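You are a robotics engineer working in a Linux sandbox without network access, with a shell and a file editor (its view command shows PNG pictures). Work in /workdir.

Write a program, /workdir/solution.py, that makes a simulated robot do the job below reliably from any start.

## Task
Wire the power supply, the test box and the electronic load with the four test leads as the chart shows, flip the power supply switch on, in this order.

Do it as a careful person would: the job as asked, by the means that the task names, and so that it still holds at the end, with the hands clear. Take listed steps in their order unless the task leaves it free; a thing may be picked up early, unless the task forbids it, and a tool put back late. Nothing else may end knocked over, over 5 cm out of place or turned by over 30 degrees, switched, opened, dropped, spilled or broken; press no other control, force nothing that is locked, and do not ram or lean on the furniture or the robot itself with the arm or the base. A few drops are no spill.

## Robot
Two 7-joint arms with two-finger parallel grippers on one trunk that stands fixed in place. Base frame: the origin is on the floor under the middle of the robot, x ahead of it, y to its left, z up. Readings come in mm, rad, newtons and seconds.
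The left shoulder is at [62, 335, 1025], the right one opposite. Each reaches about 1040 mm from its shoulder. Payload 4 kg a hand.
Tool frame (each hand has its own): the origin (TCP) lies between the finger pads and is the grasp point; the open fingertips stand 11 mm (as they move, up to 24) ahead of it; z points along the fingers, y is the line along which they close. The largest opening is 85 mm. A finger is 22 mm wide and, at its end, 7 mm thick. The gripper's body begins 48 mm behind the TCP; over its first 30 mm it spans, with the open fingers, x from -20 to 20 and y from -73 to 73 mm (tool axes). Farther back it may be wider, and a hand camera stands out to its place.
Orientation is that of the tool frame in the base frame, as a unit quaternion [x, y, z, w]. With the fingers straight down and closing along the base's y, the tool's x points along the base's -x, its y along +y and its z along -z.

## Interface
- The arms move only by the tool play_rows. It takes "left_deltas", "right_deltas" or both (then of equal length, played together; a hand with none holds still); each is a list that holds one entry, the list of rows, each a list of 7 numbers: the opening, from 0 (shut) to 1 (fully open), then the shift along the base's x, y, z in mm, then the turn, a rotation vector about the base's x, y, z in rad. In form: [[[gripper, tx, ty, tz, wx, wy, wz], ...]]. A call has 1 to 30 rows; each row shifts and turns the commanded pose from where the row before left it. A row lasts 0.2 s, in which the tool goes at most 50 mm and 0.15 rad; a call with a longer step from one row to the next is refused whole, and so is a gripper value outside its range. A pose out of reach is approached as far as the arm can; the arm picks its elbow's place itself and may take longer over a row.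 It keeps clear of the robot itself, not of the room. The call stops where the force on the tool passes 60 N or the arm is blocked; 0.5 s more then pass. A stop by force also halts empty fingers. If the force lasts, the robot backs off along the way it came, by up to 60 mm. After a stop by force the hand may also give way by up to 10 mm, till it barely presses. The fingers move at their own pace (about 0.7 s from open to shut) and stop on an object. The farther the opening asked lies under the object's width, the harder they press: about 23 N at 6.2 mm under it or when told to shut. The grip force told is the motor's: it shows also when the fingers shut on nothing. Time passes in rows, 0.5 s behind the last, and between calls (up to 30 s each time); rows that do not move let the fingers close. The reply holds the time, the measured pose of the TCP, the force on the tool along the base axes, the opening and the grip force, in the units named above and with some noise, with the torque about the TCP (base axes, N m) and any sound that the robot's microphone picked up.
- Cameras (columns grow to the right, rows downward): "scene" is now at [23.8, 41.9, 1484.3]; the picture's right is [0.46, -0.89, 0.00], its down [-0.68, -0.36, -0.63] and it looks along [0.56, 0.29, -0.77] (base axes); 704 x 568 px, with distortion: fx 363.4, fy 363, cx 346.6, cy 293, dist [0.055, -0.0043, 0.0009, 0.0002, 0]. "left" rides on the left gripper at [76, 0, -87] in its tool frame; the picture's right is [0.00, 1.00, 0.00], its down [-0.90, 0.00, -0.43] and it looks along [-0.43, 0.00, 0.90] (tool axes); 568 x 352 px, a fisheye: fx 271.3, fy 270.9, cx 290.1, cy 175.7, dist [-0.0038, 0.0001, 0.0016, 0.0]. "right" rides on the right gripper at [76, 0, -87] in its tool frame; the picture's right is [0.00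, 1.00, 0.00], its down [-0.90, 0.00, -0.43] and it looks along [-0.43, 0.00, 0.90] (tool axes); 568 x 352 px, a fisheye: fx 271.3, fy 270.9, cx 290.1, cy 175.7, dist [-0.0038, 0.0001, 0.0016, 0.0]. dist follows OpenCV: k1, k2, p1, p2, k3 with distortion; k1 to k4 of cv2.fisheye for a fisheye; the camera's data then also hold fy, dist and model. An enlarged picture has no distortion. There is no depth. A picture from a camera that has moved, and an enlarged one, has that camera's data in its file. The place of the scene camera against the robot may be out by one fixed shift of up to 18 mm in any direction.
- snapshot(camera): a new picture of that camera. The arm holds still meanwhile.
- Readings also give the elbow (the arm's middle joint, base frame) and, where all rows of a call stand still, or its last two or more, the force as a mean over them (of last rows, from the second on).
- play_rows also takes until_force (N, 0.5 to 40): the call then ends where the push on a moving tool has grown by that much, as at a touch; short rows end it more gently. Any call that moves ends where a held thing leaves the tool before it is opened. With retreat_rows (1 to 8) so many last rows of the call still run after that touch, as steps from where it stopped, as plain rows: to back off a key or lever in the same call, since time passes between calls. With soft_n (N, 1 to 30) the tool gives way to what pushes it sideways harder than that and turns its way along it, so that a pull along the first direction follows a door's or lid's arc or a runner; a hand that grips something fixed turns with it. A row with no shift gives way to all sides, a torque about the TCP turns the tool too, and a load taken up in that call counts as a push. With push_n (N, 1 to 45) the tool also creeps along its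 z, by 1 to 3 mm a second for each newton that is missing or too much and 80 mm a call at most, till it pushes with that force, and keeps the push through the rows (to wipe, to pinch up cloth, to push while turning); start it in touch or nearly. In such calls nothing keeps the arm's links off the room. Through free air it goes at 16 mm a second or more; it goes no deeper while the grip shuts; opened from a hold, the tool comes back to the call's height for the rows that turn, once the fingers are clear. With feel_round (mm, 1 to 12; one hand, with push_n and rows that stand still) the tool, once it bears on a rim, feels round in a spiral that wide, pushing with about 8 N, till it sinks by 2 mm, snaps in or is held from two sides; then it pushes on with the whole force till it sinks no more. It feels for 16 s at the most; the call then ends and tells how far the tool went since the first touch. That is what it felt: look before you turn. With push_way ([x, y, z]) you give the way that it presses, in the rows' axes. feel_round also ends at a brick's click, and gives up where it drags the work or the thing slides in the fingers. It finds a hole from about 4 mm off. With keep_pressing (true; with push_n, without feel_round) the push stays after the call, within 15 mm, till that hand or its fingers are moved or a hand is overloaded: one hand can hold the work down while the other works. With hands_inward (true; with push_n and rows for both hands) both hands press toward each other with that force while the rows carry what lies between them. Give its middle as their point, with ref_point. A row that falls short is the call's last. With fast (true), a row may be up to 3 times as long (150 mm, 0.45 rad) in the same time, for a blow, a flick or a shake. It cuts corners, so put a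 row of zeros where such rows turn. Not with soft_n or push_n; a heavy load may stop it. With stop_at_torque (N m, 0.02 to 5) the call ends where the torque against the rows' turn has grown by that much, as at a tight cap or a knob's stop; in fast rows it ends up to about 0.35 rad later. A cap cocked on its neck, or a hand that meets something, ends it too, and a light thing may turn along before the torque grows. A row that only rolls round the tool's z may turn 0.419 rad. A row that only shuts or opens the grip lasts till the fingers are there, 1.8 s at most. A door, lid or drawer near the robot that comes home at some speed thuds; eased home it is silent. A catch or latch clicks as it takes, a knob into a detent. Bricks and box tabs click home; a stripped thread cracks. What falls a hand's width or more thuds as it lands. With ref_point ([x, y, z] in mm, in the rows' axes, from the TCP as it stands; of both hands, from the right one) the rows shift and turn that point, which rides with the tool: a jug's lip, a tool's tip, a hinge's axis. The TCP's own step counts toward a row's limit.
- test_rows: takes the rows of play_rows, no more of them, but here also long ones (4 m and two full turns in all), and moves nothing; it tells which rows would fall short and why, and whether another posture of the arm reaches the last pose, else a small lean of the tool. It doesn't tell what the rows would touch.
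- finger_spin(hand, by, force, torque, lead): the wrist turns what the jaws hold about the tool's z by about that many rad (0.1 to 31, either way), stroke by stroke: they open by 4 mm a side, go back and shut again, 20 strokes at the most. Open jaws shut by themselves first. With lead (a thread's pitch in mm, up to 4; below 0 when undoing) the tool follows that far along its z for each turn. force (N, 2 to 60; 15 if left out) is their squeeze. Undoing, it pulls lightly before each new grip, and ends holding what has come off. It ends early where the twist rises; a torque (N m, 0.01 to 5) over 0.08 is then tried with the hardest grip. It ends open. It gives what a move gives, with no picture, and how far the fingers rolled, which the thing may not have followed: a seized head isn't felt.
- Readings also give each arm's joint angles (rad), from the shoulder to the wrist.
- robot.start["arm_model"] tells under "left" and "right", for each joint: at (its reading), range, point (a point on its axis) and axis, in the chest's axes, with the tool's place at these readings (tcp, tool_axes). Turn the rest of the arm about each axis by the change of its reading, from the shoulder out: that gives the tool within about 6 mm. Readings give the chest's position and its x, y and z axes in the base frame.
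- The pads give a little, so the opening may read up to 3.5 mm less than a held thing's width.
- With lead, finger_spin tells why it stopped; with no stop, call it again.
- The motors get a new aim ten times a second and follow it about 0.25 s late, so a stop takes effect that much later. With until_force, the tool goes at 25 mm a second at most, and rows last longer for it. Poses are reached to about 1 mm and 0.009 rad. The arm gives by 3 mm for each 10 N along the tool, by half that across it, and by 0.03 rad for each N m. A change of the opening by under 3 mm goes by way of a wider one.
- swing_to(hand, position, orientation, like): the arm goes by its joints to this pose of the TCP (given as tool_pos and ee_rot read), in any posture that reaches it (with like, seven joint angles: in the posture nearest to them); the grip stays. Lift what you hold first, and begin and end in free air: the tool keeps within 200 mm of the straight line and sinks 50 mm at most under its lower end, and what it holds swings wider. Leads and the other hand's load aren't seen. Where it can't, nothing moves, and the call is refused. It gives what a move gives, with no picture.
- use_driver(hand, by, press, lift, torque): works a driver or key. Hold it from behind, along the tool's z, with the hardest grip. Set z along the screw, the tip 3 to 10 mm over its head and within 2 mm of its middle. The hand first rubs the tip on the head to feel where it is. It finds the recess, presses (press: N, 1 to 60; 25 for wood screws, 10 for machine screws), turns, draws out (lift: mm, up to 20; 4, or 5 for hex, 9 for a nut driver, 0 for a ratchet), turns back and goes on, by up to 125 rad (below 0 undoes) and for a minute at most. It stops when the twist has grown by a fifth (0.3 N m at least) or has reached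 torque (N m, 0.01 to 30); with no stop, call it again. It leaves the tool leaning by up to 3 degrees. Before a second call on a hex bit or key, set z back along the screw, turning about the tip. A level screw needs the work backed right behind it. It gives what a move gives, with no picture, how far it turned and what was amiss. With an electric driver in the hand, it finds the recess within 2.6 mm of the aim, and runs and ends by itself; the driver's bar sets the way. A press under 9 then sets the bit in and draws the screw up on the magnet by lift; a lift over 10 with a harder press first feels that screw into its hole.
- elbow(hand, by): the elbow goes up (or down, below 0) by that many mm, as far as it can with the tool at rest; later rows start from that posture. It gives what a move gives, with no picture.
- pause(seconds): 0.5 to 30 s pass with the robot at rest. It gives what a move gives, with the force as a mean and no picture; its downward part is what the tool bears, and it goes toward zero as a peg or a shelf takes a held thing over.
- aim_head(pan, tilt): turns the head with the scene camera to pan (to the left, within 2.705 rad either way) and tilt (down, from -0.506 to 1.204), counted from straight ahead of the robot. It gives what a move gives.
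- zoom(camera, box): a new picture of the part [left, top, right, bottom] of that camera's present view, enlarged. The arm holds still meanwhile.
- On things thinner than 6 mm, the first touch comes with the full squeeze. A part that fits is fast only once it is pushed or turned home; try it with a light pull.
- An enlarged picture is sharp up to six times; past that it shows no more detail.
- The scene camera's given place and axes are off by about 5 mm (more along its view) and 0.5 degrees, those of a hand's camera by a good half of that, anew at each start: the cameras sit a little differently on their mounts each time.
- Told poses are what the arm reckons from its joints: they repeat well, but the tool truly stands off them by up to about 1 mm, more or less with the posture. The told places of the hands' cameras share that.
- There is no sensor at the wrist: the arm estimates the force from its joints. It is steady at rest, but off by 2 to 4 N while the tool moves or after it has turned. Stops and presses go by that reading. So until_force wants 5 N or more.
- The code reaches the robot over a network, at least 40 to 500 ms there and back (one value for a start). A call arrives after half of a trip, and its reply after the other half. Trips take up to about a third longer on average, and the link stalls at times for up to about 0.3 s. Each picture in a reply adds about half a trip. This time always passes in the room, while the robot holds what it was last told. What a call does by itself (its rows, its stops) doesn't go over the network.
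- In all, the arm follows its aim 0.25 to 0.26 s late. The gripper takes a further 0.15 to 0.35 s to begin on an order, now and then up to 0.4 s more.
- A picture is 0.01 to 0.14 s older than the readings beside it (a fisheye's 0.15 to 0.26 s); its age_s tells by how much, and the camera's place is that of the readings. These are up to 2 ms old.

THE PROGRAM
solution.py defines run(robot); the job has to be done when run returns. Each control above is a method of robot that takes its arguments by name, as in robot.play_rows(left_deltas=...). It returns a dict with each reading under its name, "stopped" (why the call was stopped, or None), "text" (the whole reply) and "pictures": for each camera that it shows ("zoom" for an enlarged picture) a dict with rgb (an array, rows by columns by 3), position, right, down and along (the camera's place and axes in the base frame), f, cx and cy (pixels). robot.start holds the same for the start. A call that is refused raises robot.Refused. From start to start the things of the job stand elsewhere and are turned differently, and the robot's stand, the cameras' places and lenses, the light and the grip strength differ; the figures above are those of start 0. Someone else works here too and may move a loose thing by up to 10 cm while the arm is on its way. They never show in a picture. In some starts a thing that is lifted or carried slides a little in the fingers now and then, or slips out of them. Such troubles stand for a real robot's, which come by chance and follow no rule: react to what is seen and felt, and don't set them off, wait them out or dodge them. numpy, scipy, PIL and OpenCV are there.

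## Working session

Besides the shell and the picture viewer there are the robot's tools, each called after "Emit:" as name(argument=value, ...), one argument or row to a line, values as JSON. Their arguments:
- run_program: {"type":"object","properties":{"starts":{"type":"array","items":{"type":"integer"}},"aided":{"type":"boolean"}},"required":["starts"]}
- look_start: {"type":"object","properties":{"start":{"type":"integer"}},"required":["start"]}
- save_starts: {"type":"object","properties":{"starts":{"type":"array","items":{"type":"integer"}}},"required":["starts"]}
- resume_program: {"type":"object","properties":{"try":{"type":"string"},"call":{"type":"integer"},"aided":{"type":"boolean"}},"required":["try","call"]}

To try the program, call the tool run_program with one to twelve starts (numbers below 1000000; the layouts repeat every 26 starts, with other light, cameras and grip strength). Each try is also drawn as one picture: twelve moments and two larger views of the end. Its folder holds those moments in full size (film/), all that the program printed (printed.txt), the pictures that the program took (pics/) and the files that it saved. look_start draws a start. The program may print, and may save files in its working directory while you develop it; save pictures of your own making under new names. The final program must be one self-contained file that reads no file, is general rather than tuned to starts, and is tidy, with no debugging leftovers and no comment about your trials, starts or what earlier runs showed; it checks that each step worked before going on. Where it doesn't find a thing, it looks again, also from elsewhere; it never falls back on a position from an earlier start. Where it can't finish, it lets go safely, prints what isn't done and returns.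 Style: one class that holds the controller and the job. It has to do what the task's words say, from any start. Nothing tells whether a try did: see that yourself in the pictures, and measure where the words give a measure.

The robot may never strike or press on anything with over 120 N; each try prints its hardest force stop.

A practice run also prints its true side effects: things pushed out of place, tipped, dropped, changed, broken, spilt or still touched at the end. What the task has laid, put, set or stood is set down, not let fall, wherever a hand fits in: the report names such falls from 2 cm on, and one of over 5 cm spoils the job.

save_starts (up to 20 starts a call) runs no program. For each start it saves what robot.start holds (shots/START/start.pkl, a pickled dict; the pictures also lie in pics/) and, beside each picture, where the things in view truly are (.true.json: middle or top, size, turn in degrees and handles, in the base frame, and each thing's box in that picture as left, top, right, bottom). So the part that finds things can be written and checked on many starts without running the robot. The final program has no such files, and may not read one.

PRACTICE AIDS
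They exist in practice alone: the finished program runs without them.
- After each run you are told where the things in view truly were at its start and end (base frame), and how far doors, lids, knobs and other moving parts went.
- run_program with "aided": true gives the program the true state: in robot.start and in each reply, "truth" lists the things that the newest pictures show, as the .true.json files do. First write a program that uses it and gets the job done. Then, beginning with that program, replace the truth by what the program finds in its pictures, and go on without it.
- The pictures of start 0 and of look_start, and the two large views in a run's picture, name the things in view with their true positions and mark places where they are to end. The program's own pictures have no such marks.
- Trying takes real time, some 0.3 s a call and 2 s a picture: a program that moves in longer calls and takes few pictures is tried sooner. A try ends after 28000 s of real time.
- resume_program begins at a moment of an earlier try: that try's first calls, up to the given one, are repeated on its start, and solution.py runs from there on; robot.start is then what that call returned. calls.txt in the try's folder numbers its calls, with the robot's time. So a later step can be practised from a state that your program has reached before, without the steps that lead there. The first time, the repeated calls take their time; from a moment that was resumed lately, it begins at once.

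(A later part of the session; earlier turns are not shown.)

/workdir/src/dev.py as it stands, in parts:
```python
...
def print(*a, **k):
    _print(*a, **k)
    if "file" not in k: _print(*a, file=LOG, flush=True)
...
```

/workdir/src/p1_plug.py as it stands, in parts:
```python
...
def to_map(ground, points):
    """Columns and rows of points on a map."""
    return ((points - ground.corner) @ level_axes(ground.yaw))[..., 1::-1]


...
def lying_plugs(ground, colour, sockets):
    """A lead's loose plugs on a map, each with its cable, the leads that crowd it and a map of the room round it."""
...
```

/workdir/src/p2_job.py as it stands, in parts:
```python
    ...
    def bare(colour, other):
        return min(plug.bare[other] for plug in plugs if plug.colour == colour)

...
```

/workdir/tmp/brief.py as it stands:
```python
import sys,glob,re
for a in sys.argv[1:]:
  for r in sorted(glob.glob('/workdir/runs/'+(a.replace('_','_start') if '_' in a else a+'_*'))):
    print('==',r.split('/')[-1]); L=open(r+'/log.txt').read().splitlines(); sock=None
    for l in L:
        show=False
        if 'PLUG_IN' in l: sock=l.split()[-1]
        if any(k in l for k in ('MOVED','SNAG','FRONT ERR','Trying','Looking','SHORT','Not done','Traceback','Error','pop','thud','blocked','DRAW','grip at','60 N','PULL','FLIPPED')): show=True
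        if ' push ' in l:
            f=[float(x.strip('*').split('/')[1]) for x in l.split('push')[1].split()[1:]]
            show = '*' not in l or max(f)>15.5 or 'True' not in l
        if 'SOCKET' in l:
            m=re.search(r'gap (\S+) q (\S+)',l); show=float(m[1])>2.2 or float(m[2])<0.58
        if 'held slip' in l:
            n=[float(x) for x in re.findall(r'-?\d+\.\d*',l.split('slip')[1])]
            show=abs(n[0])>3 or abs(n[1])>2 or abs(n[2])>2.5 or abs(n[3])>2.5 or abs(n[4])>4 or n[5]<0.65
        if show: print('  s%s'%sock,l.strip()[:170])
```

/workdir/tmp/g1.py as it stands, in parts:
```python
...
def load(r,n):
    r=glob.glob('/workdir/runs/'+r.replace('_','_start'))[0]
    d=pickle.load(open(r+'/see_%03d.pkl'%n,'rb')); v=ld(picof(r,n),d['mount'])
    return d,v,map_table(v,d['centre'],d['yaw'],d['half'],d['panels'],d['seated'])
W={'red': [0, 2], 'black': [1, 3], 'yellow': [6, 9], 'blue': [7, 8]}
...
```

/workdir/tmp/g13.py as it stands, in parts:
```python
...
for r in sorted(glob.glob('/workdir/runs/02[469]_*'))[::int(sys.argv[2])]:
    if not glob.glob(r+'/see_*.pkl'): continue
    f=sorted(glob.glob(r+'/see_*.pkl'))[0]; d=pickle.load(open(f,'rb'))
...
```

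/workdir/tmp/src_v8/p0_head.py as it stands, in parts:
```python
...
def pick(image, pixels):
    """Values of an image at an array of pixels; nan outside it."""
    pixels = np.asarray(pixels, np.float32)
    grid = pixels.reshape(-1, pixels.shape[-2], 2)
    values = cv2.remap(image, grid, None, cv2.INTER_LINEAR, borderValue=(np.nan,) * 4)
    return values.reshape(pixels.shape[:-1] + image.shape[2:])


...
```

Emit:
run_program(
  starts=[150,176,124,202,139,165,191,113],
  aided=true,
)

```text
start 150: the program ran to its end; ended at 648 s after 395 calls; force stops 0; side effects: none; picture: runs/035_start150/film.png
truly, at the start (base frame, mm): black test lead middle [514.0, 214.0, 744.0]; black plug middle [618.0, 241.0, 746.0], turned -92.0 degrees; black plug middle [618.0, 181.0, 746.0], turned -90.0 degrees; red test lead middle [526.0, 145.0, 744.0]; red plug middle [638.0, 129.0, 746.0], turned -112.0 degrees; red plug middle [605.0, 75.0, 746.0], turned -115.0 degrees; blue test lead middle [469.0, -115.0, 743.0]; blue plug middle [558.0, -56.0, 746.0], turned -74.0 degrees; blue plug middle [579.0, -114.0, 746.0], turned -74.0 degrees; yellow test lead middle [440.0, -260.0, 743.0]; yellow plug middle [525.0, -187.0, 746.0], turned -65.0 degrees; yellow plug middle [545.0, -246.0, 746.0], turned -65.0 degrees; power supply switch middle [690.0, 227.0, 782.0], turned to -12.0 degrees (shut -12.0, open 12.0); new tip middle [535.0, 355.0, 783.0], turned -90.0 degrees; burnt tip middle [615.0, 355.0, 783.0], turned -90.0 degrees; tip stand middle [575.0, 355.0, 751.0], turned 0.0 degrees
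truly, at the end (base frame, mm): black test lead middle [579.0, 93.0, 765.0]; black plug middle [688.0, 152.0, 782.0], turned -85.0 degrees; black plug middle [669.0, 26.0, 782.0], turned -90.0 degrees; red test lead middle [578.0, 127.0, 763.0]; red plug middle [684.0, 192.0, 782.0], turned -85.0 degrees; red plug middle [669.0, 60.0, 782.0], turned -90.0 degrees; blue test lead middle [568.0, -156.0, 762.0]; blue plug middle [669.0, -110.0, 782.0], turned -89.0 degrees; blue plug middle [669.0, -196.0, 782.0], turned -90.0 degrees; yellow test lead middle [573.0, -156.0, 763.0]; yellow plug middle [669.0, -76.0, 782.0], turned -90.0 degrees; yellow plug middle [669.0, -236.0, 782.0], turned -90.0 degrees; power supply switch middle [690.0, 226.0, 782.0], turned to 11.9 degrees (shut -12.0, open 12.0); new tip middle [535.0, 355.0, 783.0], turned -90.0 degrees; sleeve nut middle [490.0, 450.0, 747.0], turned -90.0 degrees; tip sleeve middle [490.0, 520.0, 760.0], turned -90.0 degrees
truly, parts that move: power supply switch turns from -12 (shut) to 12 (open) degrees: -12 at the start, -12 to 12 on the way, 11.9 at the end
end [#395 t648 l] [0, 1, 2, 3, 6, 7, 8, 9] real 1039

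start 176: the program ran to its end; ended at 650 s after 393 calls; force stops 0; side effects: none; picture: runs/035_start176/film.png
truly, at the start (base frame, mm): black test lead middle [514.0, 214.0, 744.0]; black plug middle [619.0, 241.0, 746.0], turned -92.0 degrees; black plug middle [618.0, 180.0, 746.0], turned -90.0 degrees; red test lead middle [526.0, 145.0, 744.0]; red plug middle [638.0, 128.0, 746.0], turned -112.0 degrees; red plug middle [605.0, 75.0, 746.0], turned -115.0 degrees; blue test lead middle [469.0, -115.0, 743.0]; blue plug middle [558.0, -56.0, 746.0], turned -74.0 degrees; blue plug middle [579.0, -115.0, 746.0], turned -74.0 degrees; yellow test lead middle [440.0, -261.0, 743.0]; yellow plug middle [525.0, -187.0, 746.0], turned -65.0 degrees; yellow plug middle [545.0, -246.0, 746.0], turned -65.0 degrees; power supply switch middle [690.0, 227.0, 782.0], turned to -12.0 degrees (shut -12.0, open 12.0); new tip middle [535.0, 355.0, 783.0], turned -90.0 degrees; burnt tip middle [615.0, 355.0, 783.0], turned -90.0 degrees; tip stand middle [575.0, 355.0, 751.0], turned 0.0 degrees
truly, at the end (base frame, mm): black test lead middle [579.0, 93.0, 765.0]; black plug middle [688.0, 152.0, 782.0], turned -85.0 degrees; black plug middle [669.0, 26.0, 782.0], turned -90.0 degrees; red test lead middle [578.0, 127.0, 763.0]; red plug middle [684.0, 191.0, 782.0], turned -85.0 degrees; red plug middle [669.0, 60.0, 782.0], turned -90.0 degrees; blue test lead middle [568.0, -156.0, 762.0]; blue plug middle [669.0, -110.0, 782.0], turned -90.0 degrees; blue plug middle [669.0, -196.0, 782.0], turned -90.0 degrees; yellow test lead middle [573.0, -156.0, 763.0]; yellow plug middle [669.0, -76.0, 782.0], turned -90.0 degrees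; yellow plug middle [669.0, -236.0, 782.0], turned -90.0 degrees; power supply switch middle [690.0, 226.0, 782.0], turned to 12.0 degrees (shut -12.0, open 12.0); new tip middle [535.0, 355.0, 783.0], turned -90.0 degrees; sleeve nut middle [490.0, 450.0, 747.0], turned -90.0 degrees; tip sleeve middle [490.0, 520.0, 760.0], turned -90.0 degrees
truly, parts that move: power supply switch turns from -12 (shut) to 12 (open) degrees: -12 at the start, -12 to 12 on the way, 12 at the end
end [#393 t650 l] [0, 1, 2, 3, 6, 7, 8, 9] real 1022

start 124: the program ran to its end; ended at 663 s after 383 calls; force stops 0; side effects: none; picture: runs/035_start124/film.png
truly, at the start (base frame, mm): black test lead middle [514.0, 214.0, 744.0]; black plug middle [619.0, 241.0, 746.0], turned -92.0 degrees; black plug middle [618.0, 180.0, 746.0], turned -90.0 degrees; red test lead middle [526.0, 145.0, 744.0]; red plug middle [638.0, 128.0, 746.0], turned -112.0 degrees; red plug middle [605.0, 75.0, 746.0], turned -115.0 degrees; blue test lead middle [469.0, -115.0, 743.0]; blue plug middle [558.0, -56.0, 746.0], turned -74.0 degrees; blue plug middle [579.0, -115.0, 746.0], turned -74.0 degrees; yellow test lead middle [440.0, -261.0, 743.0]; yellow plug middle [525.0, -187.0, 746.0], turned -65.0 degrees; yellow plug middle [545.0, -246.0, 746.0], turned -65.0 degrees; power supply switch middle [690.0, 227.0, 782.0], turned to -12.0 degrees (shut -12.0, open 12.0); new tip middle [535.0, 355.0, 783.0], turned -90.0 degrees; burnt tip middle [615.0, 355.0, 783.0], turned -90.0 degrees; tip stand middle [575.0, 355.0, 751.0], turned 0.0 degrees
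truly, at the end (base frame, mm): black test lead middle [579.0, 93.0, 764.0]; black plug middle [688.0, 152.0, 782.0], turned -85.0 degrees; black plug middle [669.0, 26.0, 782.0], turned -90.0 degrees; red test lead middle [578.0, 127.0, 763.0]; red plug middle [684.0, 191.0, 782.0], turned -85.0 degrees; red plug middle [669.0, 60.0, 782.0], turned -90.0 degrees; blue test lead middle [568.0, -155.0, 762.0]; blue plug middle [669.0, -110.0, 782.0], turned -90.0 degrees; blue plug middle [669.0, -196.0, 782.0], turned -90.0 degrees; yellow test lead middle [573.0, -156.0, 763.0]; yellow plug middle [669.0, -76.0, 782.0], turned -90.0 degrees; yellow plug middle [669.0, -236.0, 782.0], turned -90.0 degrees; power supply switch middle [690.0, 226.0, 782.0], turned to 12.0 degrees (shut -12.0, open 12.0); new tip middle [535.0, 355.0, 783.0], turned -90.0 degrees; sleeve nut middle [490.0, 450.0, 747.0], turned -90.0 degrees; tip sleeve middle [490.0, 520.0, 760.0], turned -90.0 degrees
truly, parts that move: power supply switch turns from -12 (shut) to 12 (open) degrees: -12 at the start, -12 to 12 on the way, 12 at the end
end [#383 t663 l] [0, 1, 2, 3, 6, 7, 8, 9] real 1075

start 202: the program ran to its end; ended at 550 s after 394 calls; force stops 0; side effects: none; picture: runs/035_start202/film.png
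truly, at the start (base frame, mm): black test lead middle [514.0, 214.0, 744.0]; black plug middle [619.0, 241.0, 746.0], turned -92.0 degrees; black plug middle [618.0, 180.0, 746.0], turned -90.0 degrees; red test lead middle [526.0, 145.0, 744.0]; red plug middle [638.0, 128.0, 746.0], turned -112.0 degrees; red plug middle [605.0, 75.0, 746.0], turned -115.0 degrees; blue test lead middle [469.0, -115.0, 743.0]; blue plug middle [558.0, -56.0, 746.0], turned -74.0 degrees; blue plug middle [579.0, -115.0, 746.0], turned -74.0 degrees; yellow test lead middle [440.0, -261.0, 743.0]; yellow plug middle [525.0, -187.0, 746.0], turned -65.0 degrees; yellow plug middle [545.0, -246.0, 746.0], turned -65.0 degrees; power supply switch middle [690.0, 227.0, 782.0], turned to -12.0 degrees (shut -12.0, open 12.0); new tip middle [535.0, 355.0, 783.0], turned -90.0 degrees; burnt tip middle [615.0, 355.0, 783.0], turned -90.0 degrees; tip stand middle [575.0, 355.0, 751.0], turned 0.0 degrees
truly, at the end (base frame, mm): black test lead middle [579.0, 95.0, 764.0]; black plug middle [688.0, 152.0, 782.0], turned -85.0 degrees; black plug middle [669.0, 26.0, 782.0], turned -90.0 degrees; red test lead middle [578.0, 126.0, 763.0]; red plug middle [684.0, 192.0, 782.0], turned -85.0 degrees; red plug middle [669.0, 60.0, 782.0], turned -90.0 degrees; blue test lead middle [568.0, -156.0, 762.0]; blue plug middle [669.0, -110.0, 782.0], turned -90.0 degrees; blue plug middle [669.0, -196.0, 782.0], turned -90.0 degrees; yellow test lead middle [573.0, -156.0, 763.0]; yellow plug middle [669.0, -76.0, 782.0], turned -90.0 degrees; yellow plug middle [669.0, -236.0, 782.0], turned -90.0 degrees; power supply switch middle [690.0, 226.0, 782.0], turned to 12.0 degrees (shut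 -12.0, open 12.0); new tip middle [535.0, 355.0, 783.0], turned -90.0 degrees; sleeve nut middle [490.0, 450.0, 747.0], turned -90.0 degrees; tip sleeve middle [490.0, 520.0, 760.0], turned -90.0 degrees
truly, parts that move: power supply switch turns from -12 (shut) to 12 (open) degrees: -12 at the start, -12 to 12 on the way, 12 at the end
end [#394 t550 l] [0, 1, 2, 3, 6, 7, 8, 9] real 923

start 139: the program ran to its end; ended at 651 s after 412 calls; force stops 0; side effects: none; picture: runs/035_start139/film.png
truly, at the start (base frame, mm): black test lead middle [493.0, 147.0, 744.0]; black plug middle [591.0, 192.0, 746.0], turned -81.0 degrees; black plug middle [602.0, 132.0, 747.0], turned -83.0 degrees; red test lead middle [502.0, 84.0, 744.0]; red plug middle [609.0, 45.0, 746.0], turned -124.0 degrees; red plug middle [565.0, 1.0, 746.0], turned -126.0 degrees; blue test lead middle [478.0, -86.0, 743.0]; blue plug middle [577.0, -46.0, 746.0], turned -85.0 degrees; blue plug middle [586.0, -108.0, 746.0], turned -85.0 degrees; yellow test lead middle [406.0, -198.0, 742.0]; yellow plug middle [507.0, -151.0, 746.0], turned -81.0 degrees; yellow plug middle [511.0, -213.0, 746.0], turned -81.0 degrees; power supply switch middle [676.0, 217.0, 782.0], turned to -12.0 degrees (shut -12.0, open 12.0); new tip middle [535.0, 355.0, 783.0], turned -90.0 degrees; burnt tip middle [615.0, 355.0, 783.0], turned -90.0 degrees; tip stand middle [575.0, 355.0, 751.0], turned 0.0 degrees
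truly, at the end (base frame, mm): black test lead middle [566.0, 83.0, 763.0]; black plug middle [669.0, 143.0, 782.0], turned -89.0 degrees; black plug middle [662.0, 22.0, 782.0], turned -88.0 degrees; red test lead middle [565.0, 119.0, 764.0]; red plug middle [668.0, 183.0, 782.0], turned -89.0 degrees; red plug middle [661.0, 56.0, 782.0], turned -88.0 degrees; blue test lead middle [578.0, -163.0, 763.0]; blue plug middle [668.0, -114.0, 782.0], turned -87.0 degrees; blue plug middle [689.0, -194.0, 782.0], turned -91.0 degrees; yellow test lead middle [581.0, -164.0, 762.0]; yellow plug middle [667.0, -80.0, 782.0], turned -87.0 degrees; yellow plug middle [689.0, -234.0, 782.0], turned -91.0 degrees; power supply switch middle [676.0, 217.0, 782.0], turned to 12.0 degrees (shut -12.0, open 12.0); sleeve nut middle [490.0, 450.0, 747.0], turned -90.0 degrees; tip sleeve middle [490.0, 520.0, 760.0], turned -90.0 degrees; new tip middle [535.0, 355.0, 783.0], turned -90.0 degrees
truly, parts that move: power supply switch turns from -12 (shut) to 12 (open) degrees: -12 at the start, -12 to 12 on the way, 12 at the end
Looking again: the red plug does not lie free where it was seen.
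end [#412 t651 l] [0, 1, 2, 3, 6, 7, 8, 9] real 1104

start 165: the program ran to its end; ended at 605 s after 378 calls; force stops 0; side effects: none; picture: runs/035_start165/film.png
truly, at the start (base frame, mm): black test lead middle [493.0, 147.0, 744.0]; black plug middle [591.0, 192.0, 746.0], turned -81.0 degrees; black plug middle [602.0, 132.0, 747.0], turned -83.0 degrees; red test lead middle [502.0, 84.0, 744.0]; red plug middle [609.0, 45.0, 746.0], turned -124.0 degrees; red plug middle [565.0, 1.0, 746.0], turned -126.0 degrees; blue test lead middle [478.0, -86.0, 743.0]; blue plug middle [577.0, -46.0, 746.0], turned -85.0 degrees; blue plug middle [586.0, -108.0, 746.0], turned -85.0 degrees; yellow test lead middle [406.0, -198.0, 742.0]; yellow plug middle [507.0, -151.0, 746.0], turned -81.0 degrees; yellow plug middle [511.0, -213.0, 746.0], turned -81.0 degrees; power supply switch middle [676.0, 217.0, 782.0], turned to -12.0 degrees (shut -12.0, open 12.0); new tip middle [535.0, 355.0, 783.0], turned -90.0 degrees; burnt tip middle [615.0, 355.0, 783.0], turned -90.0 degrees; tip stand middle [575.0, 355.0, 751.0], turned 0.0 degrees
truly, at the end (base frame, mm): black test lead middle [566.0, 83.0, 762.0]; black plug middle [668.0, 143.0, 782.0], turned -89.0 degrees; black plug middle [662.0, 22.0, 782.0], turned -88.0 degrees; red test lead middle [565.0, 119.0, 764.0]; red plug middle [668.0, 183.0, 782.0], turned -89.0 degrees; red plug middle [661.0, 56.0, 782.0], turned -88.0 degrees; blue test lead middle [578.0, -163.0, 764.0]; blue plug middle [668.0, -114.0, 782.0], turned -88.0 degrees; blue plug middle [689.0, -194.0, 782.0], turned -91.0 degrees; yellow test lead middle [581.0, -164.0, 762.0]; yellow plug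 middle [667.0, -80.0, 782.0], turned -87.0 degrees; yellow plug middle [688.0, -234.0, 782.0], turned -91.0 degrees; power supply switch middle [676.0, 217.0, 782.0], turned to 12.0 degrees (shut -12.0, open 12.0); sleeve nut middle [490.0, 450.0, 747.0], turned -90.0 degrees; new tip middle [535.0, 355.0, 783.0], turned -90.0 degrees; tip sleeve middle [490.0, 520.0, 760.0], turned -90.0 degrees
truly, parts that move: power supply switch turns from -12 (shut) to 12 (open) degrees: -12 at the start, -12 to 12 on the way, 12 at the end
end [#378 t605 l] [0, 1, 2, 3, 6, 7, 8, 9] real 1004

start 191: the program ran to its end; ended at 709 s after 466 calls; force stops 0; side effects: none; picture: runs/035_start191/film.png
truly, at the start (base frame, mm): black test lead middle [493.0, 147.0, 744.0]; black plug middle [591.0, 191.0, 746.0], turned -81.0 degrees; black plug middle [602.0, 132.0, 747.0], turned -83.0 degrees; red test lead middle [502.0, 84.0, 744.0]; red plug middle [609.0, 45.0, 746.0], turned -124.0 degrees; red plug middle [565.0, 1.0, 746.0], turned -126.0 degrees; blue test lead middle [478.0, -86.0, 743.0]; blue plug middle [577.0, -47.0, 746.0], turned -85.0 degrees; blue plug middle [586.0, -108.0, 746.0], turned -85.0 degrees; yellow test lead middle [406.0, -198.0, 742.0]; yellow plug middle [507.0, -151.0, 746.0], turned -81.0 degrees; yellow plug middle [511.0, -213.0, 746.0], turned -81.0 degrees; power supply switch middle [676.0, 217.0, 782.0], turned to -12.0 degrees (shut -12.0, open 12.0); new tip middle [535.0, 355.0, 783.0], turned -90.0 degrees; burnt tip middle [615.0, 355.0, 783.0], turned -90.0 degrees; tip stand middle [575.0, 355.0, 751.0], turned 0.0 degrees
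truly, at the end (base frame, mm): black test lead middle [565.0, 81.0, 766.0]; black plug middle [669.0, 143.0, 782.0], turned -89.0 degrees; black plug middle [662.0, 21.0, 782.0], turned -88.0 degrees; red test lead middle [568.0, 111.0, 760.0]; red plug middle [668.0, 183.0, 782.0], turned -89.0 degrees; red plug middle [661.0, 55.0, 782.0], turned -88.0 degrees; blue test lead middle [578.0, -164.0, 764.0]; blue plug middle [668.0, -114.0, 782.0], turned -87.0 degrees; blue plug middle [689.0, -195.0, 782.0], turned -91.0 degrees; yellow test lead middle [581.0, -165.0, 762.0]; yellow plug middle [667.0, -81.0, 782.0], turned -87.0 degrees; yellow plug middle [688.0, -235.0, 782.0], turned -91.0 degrees; power supply switch middle [676.0, 216.0, 782.0], turned to 12.0 degrees (shut -12.0, open 12.0); sleeve nut middle [490.0, 450.0, 747.0], turned -90.0 degrees; tip sleeve middle [490.0, 520.0, 760.0], turned -90.0 degrees; new tip middle [535.0, 355.0, 783.0], turned -90.0 degrees
truly, parts that move: power supply switch turns from -12 (shut) to 12 (open) degrees: -12 at the start, -12 to 12 on the way, 12 at the end
end [#466 t709 l] [0, 1, 2, 3, 6, 7, 8, 9] real 1186

start 113: the program ran to its end; ended at 538 s after 374 calls; force stops 0; side effects: none; picture: runs/035_start113/film.png
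truly, at the start (base frame, mm): black test lead middle [493.0, 147.0, 744.0]; black plug middle [591.0, 192.0, 746.0], turned -81.0 degrees; black plug middle [602.0, 132.0, 747.0], turned -83.0 degrees; red test lead middle [502.0, 84.0, 744.0]; red plug middle [609.0, 45.0, 746.0], turned -124.0 degrees; red plug middle [565.0, 1.0, 746.0], turned -126.0 degrees; blue test lead middle [478.0, -86.0, 743.0]; blue plug middle [577.0, -46.0, 746.0], turned -85.0 degrees; blue plug middle [586.0, -108.0, 746.0], turned -85.0 degrees; yellow test lead middle [406.0, -198.0, 742.0]; yellow plug middle [507.0, -151.0, 746.0], turned -81.0 degrees; yellow plug middle [511.0, -213.0, 746.0], turned -81.0 degrees; power supply switch middle [676.0, 217.0, 782.0], turned to -12.0 degrees (shut -12.0, open 12.0); new tip middle [535.0, 355.0, 783.0], turned -90.0 degrees; burnt tip middle [615.0, 355.0, 783.0], turned -90.0 degrees; tip stand middle [575.0, 355.0, 751.0], turned 0.0 degrees
truly, at the end (base frame, mm): black test lead middle [566.0, 83.0, 763.0]; black plug middle [669.0, 143.0, 782.0], turned -89.0 degrees; black plug middle [662.0, 22.0, 782.0], turned -88.0 degrees; red test lead middle [565.0, 119.0, 764.0]; red plug middle [668.0, 183.0, 782.0], turned -89.0 degrees; red plug middle [661.0, 56.0, 782.0], turned -88.0 degrees; blue test lead middle [578.0, -163.0, 763.0]; blue plug middle [668.0, -114.0, 782.0], turned -88.0 degrees; blue plug middle [689.0, -194.0, 782.0], turned -91.0 degrees; yellow test lead middle [581.0, -164.0, 762.0]; yellow plug middle [667.0, -80.0, 782.0], turned -87.0 degrees; yellow plug middle [688.0, -234.0, 782.0], turned -91.0 degrees; power supply switch middle [676.0, 217.0, 782.0], turned to 12.0 degrees (shut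 -12.0, open 12.0); sleeve nut middle [490.0, 450.0, 747.0], turned -90.0 degrees; tip sleeve middle [490.0, 520.0, 760.0], turned -90.0 degrees; new tip middle [535.0, 355.0, 783.0], turned -90.0 degrees
truly, parts that move: power supply switch turns from -12 (shut) to 12 (open) degrees: -12 at the start, -12 to 12 on the way, 12 at the end
end [#374 t538 l] [0, 1, 2, 3, 6, 7, 8, 9] real 936
```

```bash
cd /workdir && rm -rf tmp/src_v9 && cp -r src tmp/src_v9 && python3 tmp/brief.py 035 | grep -v FLIPPED | cut -c1-130
```

```text
== 035_start113
  s0 [#91 t130 l] DRAW black [600.4 198. ]
  s0 grip at 79 yaw 43 shift [-16.7 -15.2   0. ] turn -37
  s9 [#263 t380 r] DRAW blue [ 596.3 -108.1]
  s9 grip at 67 yaw 4 shift [-71.2  19.3   0. ] turn 2
== 035_start124
  s0 [#93 t159 l] DRAW black [630.3 183. ]
  s0 grip at 133 yaw 3 shift [-24.1 -23.9   0. ] turn -9
  s9 [#271 t473 r] DRAW blue [ 589.4 -113. ]
  s9 grip at 99 yaw 21 shift [ -0.1 -24.    0. ] turn -16
== 035_start139
  s0 Looking again: the red plug does not lie free where it was seen.
  s0 [#115 t180 l] DRAW black [601.8 196.6]
  s0 grip at 75 yaw 42 shift [ -9.8 -39.6   0. ] turn -37
  s9 [#299 t472 r] DRAW blue [ 596.3 -107.5]
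  s9 grip at 67 yaw 3 shift [-71.2  19.3   0. ] turn 3
== 035_start150
  s0 [#94 t150 l] DRAW black [632.8 186.7]
  s0 grip at 133 yaw 4 shift [-31.7 -24.4   0. ] turn -10
  s0 [#111 t186 l] DRAW black [601.3 161.9]
  s0 grip at 51 yaw 23 shift [40.1 -7.5  0. ] turn -18
  s9 [#284 t472 r] DRAW blue [ 588.6 -111. ]
  s9 grip at 99 yaw 22 shift [  0.3 -24.    0. ] turn -17
== 035_start165
  s0 [#96 t149 l] DRAW black [600.6 197.8]
  s0 grip at 79 yaw 43 shift [-16.5 -15.5   0. ] turn -37
  s9 [#266 t426 r] DRAW blue [ 596.6 -105.8]
  s9 grip at 67 yaw 5 shift [-71.5  18.2   0. ] turn 1
== 035_start176
  s0 [#91 t149 l] DRAW black [629.4 183.3]
  s0 grip at 134 yaw 3 shift [-31.8 -24.2   0. ] turn -9
  s0 [#108 t186 l] DRAW black [598.8 159.8]
  s0 grip at 51 yaw 23 shift [40.1 -7.7  0. ] turn -17
  s9 [#281 t470 r] DRAW blue [ 589.7 -111.4]
  s9 grip at 99 yaw 21 shift [  0.2 -24.    0. ] turn -16
  s8 [#321 t540 r] push True 5.5/0 5.4/7 5.2/9 4.4/12 1.3/10* 0.4/13* 0.4/17* 0.4/1*
  s7 [#343 t575 r] held slip [-0.6 -0.5  1.5] yaw,pitch [-0.1  4.5] q 0.72 err [-0.6 -0.   1.8] tilt 95
== 035_start191
  s2 [#94 t134 l] DRAW black [631.  146.4]
  s2 grip at 147 yaw 14 shift [-41.2 -21.9   0. ] turn -8
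  s2 [#111 t167 l] DRAW black [584.9 164.5]
  s2 grip at 107 yaw 13 shift [ 13.9 -40.8   0. ] turn -8
  s2 [#128 t200 l] DRAW black [574.4 162.8]
  s2 grip at 113 yaw 16 shift [-43.7 -69.8   0. ] turn -45
  s2 [#145 t235 l] DRAW black [553.6  53.1]
  s2 grip at 105 yaw -26 shift [-33.6 -30.3   0. ] turn -2
  s2 [#162 t268 l] DRAW black [545.5 162.9]
  s2 grip at 134 yaw 22 shift [-57.2 -21.1   0. ] turn 7
  s3 [#215 t347 l] DRAW black [494.9 137.2]
  s3 grip at 51 yaw 65 shift [-23.1  17.2   0. ] turn -14
  s9 [#353 t551 r] DRAW blue [ 596.5 -107.3]
  s9 grip at 63 yaw 3 shift [-71.1  19.7   0. ] turn 2
  s8 [#394 t617 r] push True 5.5/-2 5.5/4 5.4/7 4.8/10 4.0/12 0.7/10* 0.1/12* -0.2/16* -0.4/-2*
== 035_start202
  s0 [#93 t129 l] DRAW black [628.1 183.2]
  s0 grip at 137 yaw 7 shift [-15.9 -16.1   0. ] turn -13
  s0 [#110 t160 l] DRAW black [612.1 167.9]
  s0 grip at 51 yaw 26 shift [  8.1 -40.    0. ] turn -21
  s9 [#282 t399 r] DRAW blue [ 588.9 -111.7]
  s9 grip at 99 yaw 21 shift [  0.1 -24.    0. ] turn -15
```

```bash
cd /workdir && for s in 191 139 165; do echo == $s; grep -A5 -m2 "see \[.* 165" runs/035_start$s/log.txt | grep -v "PICK\|^--" | cut -c1-120; done; python3 tmp/g1.py 035_191:31 2>&1 | tail -8; cat tmp/g1.py | head -20
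```

```text
== 191
[#31 t50 l] see [545.2  97.5 745.3] 165
      red 0.93 [617.2  40.4] -34 {}    err [-1.6  0.8 -0.7] 0 tilt 90
      red 0.92 [573.4  -4.3] -36 {}    err [-1.1  0.6 -0.7] 0 tilt 90
      black 0.89 [600.2 193.4] 9 {}    err [-1.6  0.9 -0.7] 0 tilt 90
      black 0.89 [611.7 134.3] 8 {}   {'red': 136} err [-1.1  1.1 -1.7] 1 tilt 89
      plan [0, 2, 3, 1]
[#62 t91 l] see [582.1 109.2 745.3] 165
      red 0.92 [573.7  -5. ] -50 {}    err [-1.3  0.7 -1.7] 0 tilt 90
      black 0.89 [621.9 140.6] -29 {}   {'red': 16} err [-1.6  1.4 -1.7] 0 tilt 90
      black 0.87 [600.5 192.5] -2 {'red': 9}  HEMMED  err [-1.5 -0.2 -1.7] 0 tilt 90
      black 0.76 [488.6 154.8] -162 {'red': 52, 'black': 3} AWK HEMMED {'red': 48} err [-112.   -41.8   -1.7] -160 tilt 
      plan [2, 3, 1]
== 139
[#31 t54 l] see [547.2  95.9 746.5] 165
      black 0.88 [613.9 132.2] 8 {}   {'red': 136} err [ 0.8 -1.2 -0.5] 1 tilt 89
      black 0.87 [603.2 191.7] 9 {}    err [ 1.1 -2.2  0.5] 0 tilt 90
      red 0.94 [575.3  -6. ] -36 {}    err [1.4 0.4 0.5] 0 tilt 90
      red 0.93 [619.2  38.6] -34 {}   {'black': 104} err [1.1 0.4 0.5] 0 tilt 90
      plan [3, 1, 0, 2]
[#62 t100 l] see [587.   79.4 746.5] 165
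      black 0.83 [603.2 194.7] 27 {}   {'red': 104} err [ 1.2 -2.7 -0.5] 2 tilt 90
      red 0.94 [575.7  -6.7] -29 {}    err [ 2.   0.7 -0.5] 0 tilt 90
      red 0.94 [618.5  36.9] -35 {}    err [ 1.7  0.2 -0.5] 0 tilt 90
      plan [0, 2, 1]
== 165
[#31 t53 l] see [545.4  96.3 746.1] 165
      red 0.94 [573.7  -5.3] -36 {}    err [-0.2  0.   0.1] 0 tilt 90
      red 0.94 [617.6  39.5] -34 {}   {'black': 104} err [-0.8  0.2  0.1] 0 tilt 90
      black 0.90 [612.2 133.3] 8 {}   {'red': 136} err [-0.7  0.  -0.9] 1 tilt 89
      black 0.90 [600.5 193. ] 10 {}    err [-1.5 -0.5  0.1] 1 tilt 90
      plan [3, 1, 0, 2]
[#62 t99 l] see [585.   80.3 746.1] 165
      red 0.94 [573.8  -6.5] -29 {}    err [ 0.3 -0.  -0.9] 0 tilt 90
      red 0.93 [616.6  38. ] -34 {}    err [-0.5 -0.1 -0.9] 0 tilt 90
      black 0.88 [600.6 195.8] 27 {}   {'red': 104} err [-0.7 -0.8 -0.9] 1 tilt 90
      plan [0, 2, 1]
Traceback (most recent call last):
  File "/workdir/tmp/g1.py", line 23, in <module>
    ims+= [pick(v.rgb,px)*1.4,paint(d,g)]
                              ~~~~~^^^^^
  File "/workdir/tmp/g1.py", line 14, in paint
    print(c,round(p.score,2),p.front,p.under,p.clutter)
                                     ^^^^^^^
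AttributeError: 'types.SimpleNamespace' object has no attribute 'under'
exec(open('/workdir/tmp/t.py').read())
def load(r,n):
    r=glob.glob('/workdir/runs/'+r.replace('_','_start'))[0]
    d=pickle.load(open(r+'/see_%03d.pkl'%n,'rb')); v=ld(picof(r,n),d['mount'])
    return d,v,map_table(v,d['centre'],d['yaw'],d['half'],d['panels'],d['seated'])
W={'red': [0, 2], 'black': [1, 3], 'yellow': [6, 9], 'blue': [7, 8]}
def paint(d,g,k=2):
    m=g.masks; im=np.dstack([m['red']+m['yellow'],m['black']+m['yellow'],m['blue']+0.25*~g.usable])*255
    im=cv2.resize(im.astype(np.float32),None,fx=k,fy=k,interpolation=cv2.INTER_NEAREST)
    for c in d['colours']:
        for p in lying_plugs(g,c,W[c]):
            for q in p.cable: cv2.circle(im,tuple(int(x) for x in k*to_map(g,q)),1,(255,255,255),-1)
            cv2.circle(im,tuple(int(x) for x in k*to_map(g,p.front)),4,(255,0,255),-1)
            print(c,round(p.score,2),p.front,p.under,p.clutter)
    return im
if __name__=='__main__':
    ims=[]
    for a in sys.argv[1:]:
        r,ns=a.split(':')
        for n in ns.split(','):
```

View /workdir/tmp/a.png

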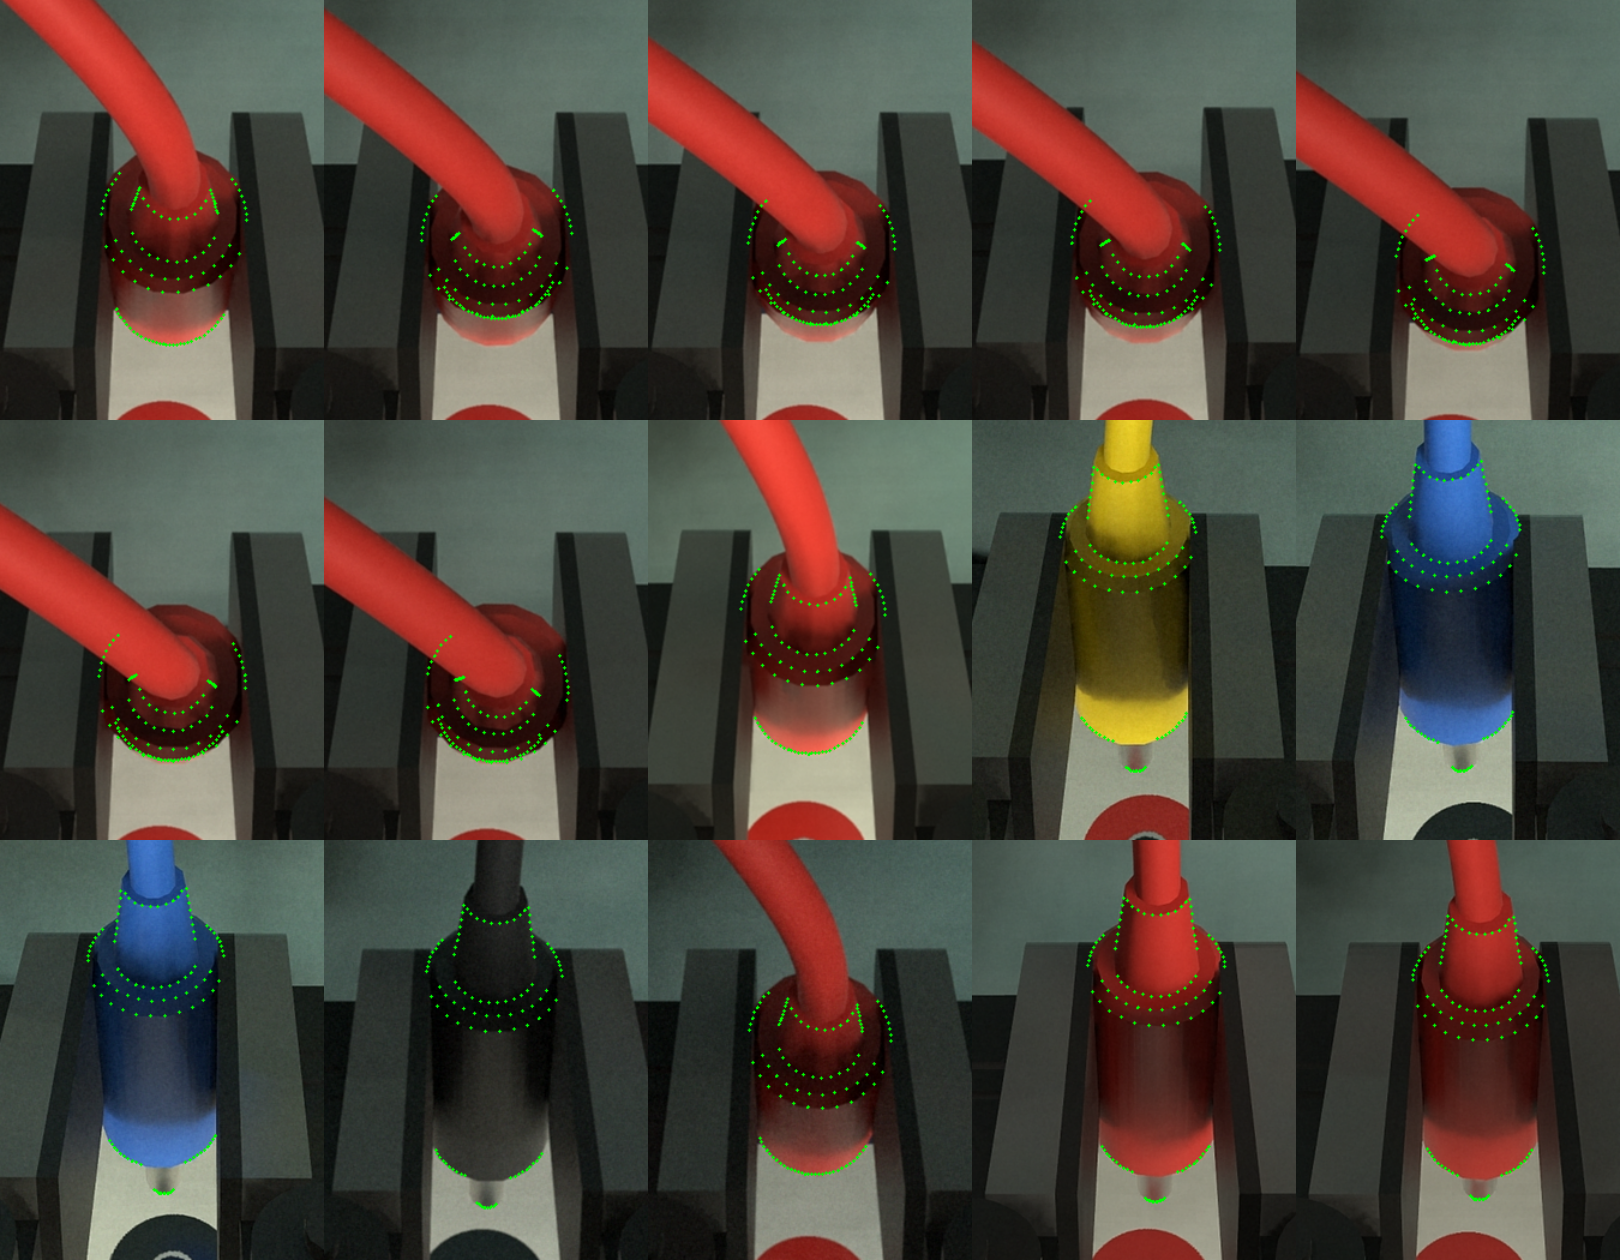

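```bash
cd /workdir && sed -i 's/p.under/p.bare/' tmp/g1.py && cat > tmp/g16.py <<'EOF'
__name__='x'
exec(open('/workdir/tmp/g1.py').read())
# at the first look of each side: the largest (other - own) along each plug's cable
for r in sum([sorted(glob.glob('/workdir/runs/%s_start*'%x)) for x in sys.argv[1].split(',')],[]):
    name=os.path.basename(r).replace('_start','_'); seen=set()
    for f in sorted(glob.glob(r+'/see_*.pkl')):
        d=pickle.load(open(f,'rb')); key=tuple(sorted(d['colours']))
        if len(key)<2 or key in seen: continue
        seen.add(key); d,v,g=load(name,int(f[-7:-4])); out=[]
        for c in key:
            for p in sorted(lying_plugs(g,c,W[c]),key=lambda p:-p.score)[:2]:
                line=to_map(g,np.linspace(p.cable[:-1],p.cable[1:],4)).transpose(1,0,2).reshape(-1,2); own=pick(g.masks[c],line)
                for o in key:
                    if o==c: continue
                    m=pick(g.masks[o],line); dlt=np.nan_to_num(m-own); i=dlt.argmax()
                    if dlt[i]>-0.2 and m[i]>0.2: out.append('%s/%s@%d own %.2f oth %.2f%s'%(c[:3],o[:3],i,own[i],m[i],' *' if p.bare[o]<40 else ''))
        if out: print(name,int(name[4:])%26,*out,sep=' | ')
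EOF
timeout 550 python3 tmp/g16.py 035,032,029,026
```

```text
035_113 | 9 | bla/red@138 own 0.00 oth 1.00 * | red/bla@107 own 0.00 oth 1.00 *
035_124 | 20 | bla/red@78 own 0.00 oth 1.00 * | red/bla@159 own 0.00 oth 1.00 *
035_139 | 9 | bla/red@138 own 0.00 oth 1.00 * | red/bla@107 own 0.07 oth 0.97 *
035_150 | 20 | bla/red@78 own 0.00 oth 1.00 * | red/bla@159 own 0.00 oth 1.00 *
035_165 | 9 | bla/red@138 own 0.00 oth 1.00 * | red/bla@109 own 0.00 oth 0.80 *
035_176 | 20 | bla/red@77 own 0.00 oth 1.00 * | red/bla@159 own 0.00 oth 0.98 *
035_191 | 9 | bla/red@138 own 0.00 oth 1.00 * | red/bla@109 own 0.00 oth 0.79
035_202 | 20 | bla/red@78 own 0.00 oth 1.00 * | red/bla@158 own 0.00 oth 0.94 *
032_113 | 9 | bla/red@138 own 0.00 oth 1.00 * | red/bla@107 own 0.00 oth 1.00 *
032_124 | 20 | bla/red@75 own 0.00 oth 1.00 * | red/bla@159 own 0.00 oth 1.00 *
032_139 | 9 | bla/red@138 own 0.00 oth 1.00 * | red/bla@107 own 0.00 oth 1.00 *
032_150 | 20 | bla/red@75 own 0.00 oth 1.00 * | red/bla@159 own 0.00 oth 0.97 *
032_156026 | 0 | red/bla@82 own 0.00 oth 0.40
032_165 | 9 | bla/red@138 own 0.00 oth 1.00 * | red/bla@107 own 0.06 oth 0.99 *
032_176 | 20 | bla/red@78 own 0.00 oth 1.00 * | red/bla@159 own 0.00 oth 0.96 *
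032_191 | 9 | bla/red@138 own 0.00 oth 1.00 * | red/bla@107 own 0.00 oth 1.00 *
026_78026 | 0 | red/bla@82 own 0.00 oth 0.60
```

```bash
cd /workdir && ls runs/032_start156026/see_* | head -1; ls runs/026_start78026/see_* | head -1; python3 tmp/g1.py 032_156026:$(ls runs/032_start156026/see_* | head -1 | sed 's/.*see_0*//;s/.pkl//') 026_78026:$(ls runs/026_start78026/see_* | head -1| sed 's/.*see_0*//;s/.pkl//') | cut -c1-150; python3 -c "
import cv2; a=cv2.imread('/workdir/tmp/a.png'); print(a.shape); cv2.imwrite('/workdir/tmp/a.png',cv2.resize(a,None,fx=1100/a.shape[1],fy=1100/a.shape[1],interpolation=cv2.INTER_AREA))"; grep "plan" runs/032_start156026/log.txt | head -4
```

```text
runs/032_start156026/see_033.pkl
runs/026_start78026/see_025.pkl
33
red 0.94 [545.93 415.7  745.35] {'red': np.int64(40), 'blue': np.int64(20), 'yellow': np.int64(40), 'black': np.int64(40)} {'red': np.float32(0.0), 'b
red 0.94 [498.46 457.73 745.35] {'red': np.int64(40), 'blue': np.int64(40), 'yellow': np.int64(40), 'black': np.int64(40)} {'red': np.float32(0.0), 'b
black 0.9 [482.07 569.8  745.35] {'red': np.int64(40), 'blue': np.int64(40), 'yellow': np.int64(40), 'black': np.int64(40)} {'red': np.float32(0.0), '
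black 0.89 [422.87 587.91 745.35] {'red': np.int64(40), 'blue': np.int64(40), 'yellow': np.int64(40), 'black': np.int64(40)} {'red': np.float32(0.0), 
25
red 0.94 [549.32 414.47 746.45] {'red': np.int64(40), 'blue': np.int64(19), 'yellow': np.int64(40), 'black': np.int64(40)} {'red': np.float32(0.0), 'b
red 0.94 [502.23 456.82 746.45] {'red': np.int64(40), 'blue': np.int64(40), 'yellow': np.int64(40), 'black': np.int64(40)} {'red': np.float32(0.0), 'b
black 0.88 [427.53 587.4  746.45] {'red': np.int64(40), 'blue': np.int64(40), 'yellow': np.int64(40), 'black': np.int64(40)} {'red': np.float32(0.0), 
black 0.83 [486.51 568.05 746.45] {'red': np.int64(40), 'blue': np.int64(40), 'yellow': np.int64(40), 'black': np.int64(40)} {'red': np.float32(0.0), 
(1324, 1324, 3)
      plan [2, 3, 1, 0]
      plan [0, 3, 1]
      plan [3, 1]
      plan [1]
```

View /workdir/tmp/a.png

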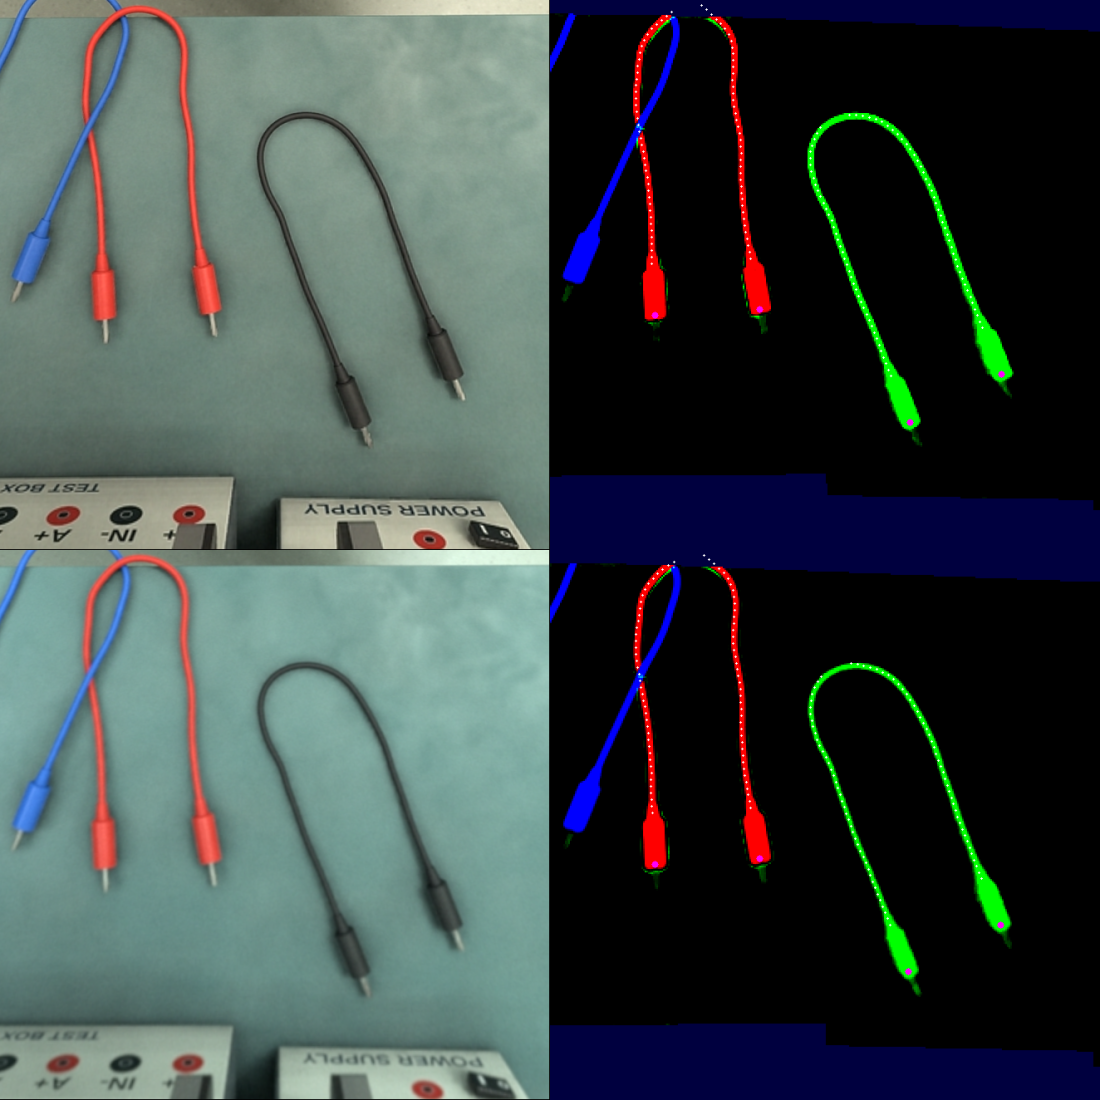

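```bash
cd /workdir && sed -i 's/m=pick(g.masks\[o\],line); dlt=np.nan_to_num(m-own)/m=pick(cv2.GaussianBlur(g.masks[o],(0,0),1.0),line); dlt=np.nan_to_num(m*(own<0.2))/; s/dlt\[i\]>-0.2 and m\[i\]>0.2/dlt[i]>0.1/' tmp/g16.py && timeout 570 python3 tmp/g16.py 035,032,029,026,024,022 | sed 's/own 0.[01]. //g'
```

```text
035_113 | 9 | bla/red@139 oth 0.96 * | red/bla@107 oth 0.79 *
035_124 | 20 | bla/red@82 oth 0.94 * | red/bla@159 oth 0.89 *
035_139 | 9 | bla/red@138 oth 0.95 * | red/bla@107 oth 0.77 *
035_150 | 20 | bla/red@79 oth 0.96 * | red/bla@159 oth 0.84 *
035_165 | 9 | bla/red@139 oth 0.97 * | red/bla@109 oth 0.70 *
035_176 | 20 | bla/red@79 oth 0.97 * | red/bla@159 oth 0.84 *
035_191 | 9 | bla/red@139 oth 0.95 * | red/bla@109 oth 0.71
035_202 | 20 | bla/red@81 oth 0.95 * | red/bla@158 oth 0.88 *
032_113 | 9 | bla/red@139 oth 0.97 * | red/bla@107 oth 0.83 *
032_124 | 20 | bla/red@79 oth 0.95 * | red/bla@159 oth 0.90 *
032_139 | 9 | bla/red@139 oth 0.96 * | red/bla@107 oth 0.74 *
032_150 | 20 | bla/red@78 oth 0.96 * | red/bla@159 oth 0.86 *
032_156026 | 0 | red/bla@83 oth 0.28
032_165 | 9 | bla/red@139 oth 0.95 * | red/bla@107 oth 0.72 *
032_176 | 20 | bla/red@79 oth 0.96 * | red/bla@159 oth 0.81 *
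032_191 | 9 | bla/red@139 oth 0.96 * | red/bla@107 oth 0.76 *
029_156026 | 0 | red/bla@82 oth 0.17
026_78026 | 0 | red/bla@82 oth 0.27
024_165 | 9 | bla/red@138 oth 0.96 * | red/bla@107 oth 0.81 *
024_169 | 13 | blu/yel@150 oth 0.91 * | blu/yel@119 oth 0.90 *
024_176 | 20 | bla/red@81 oth 0.95 * | red/bla@159 oth 0.85 *
024_191 | 9 | bla/red@138 oth 0.96 * | red/bla@107 oth 0.75 *
022_139 | 9 | bla/red@138 oth 0.95 * | red/bla@107 oth 0.76 *
022_143 | 13 | blu/yel@151 oth 0.88 * | blu/yel@119 oth 0.92 *
022_149 | 19 | blu/yel@126 oth 0.29
022_150 | 20 | bla/red@79 oth 0.96 * | red/bla@158 oth 0.86 *
022_156 | 0 | red/bla@82 oth 0.17
```

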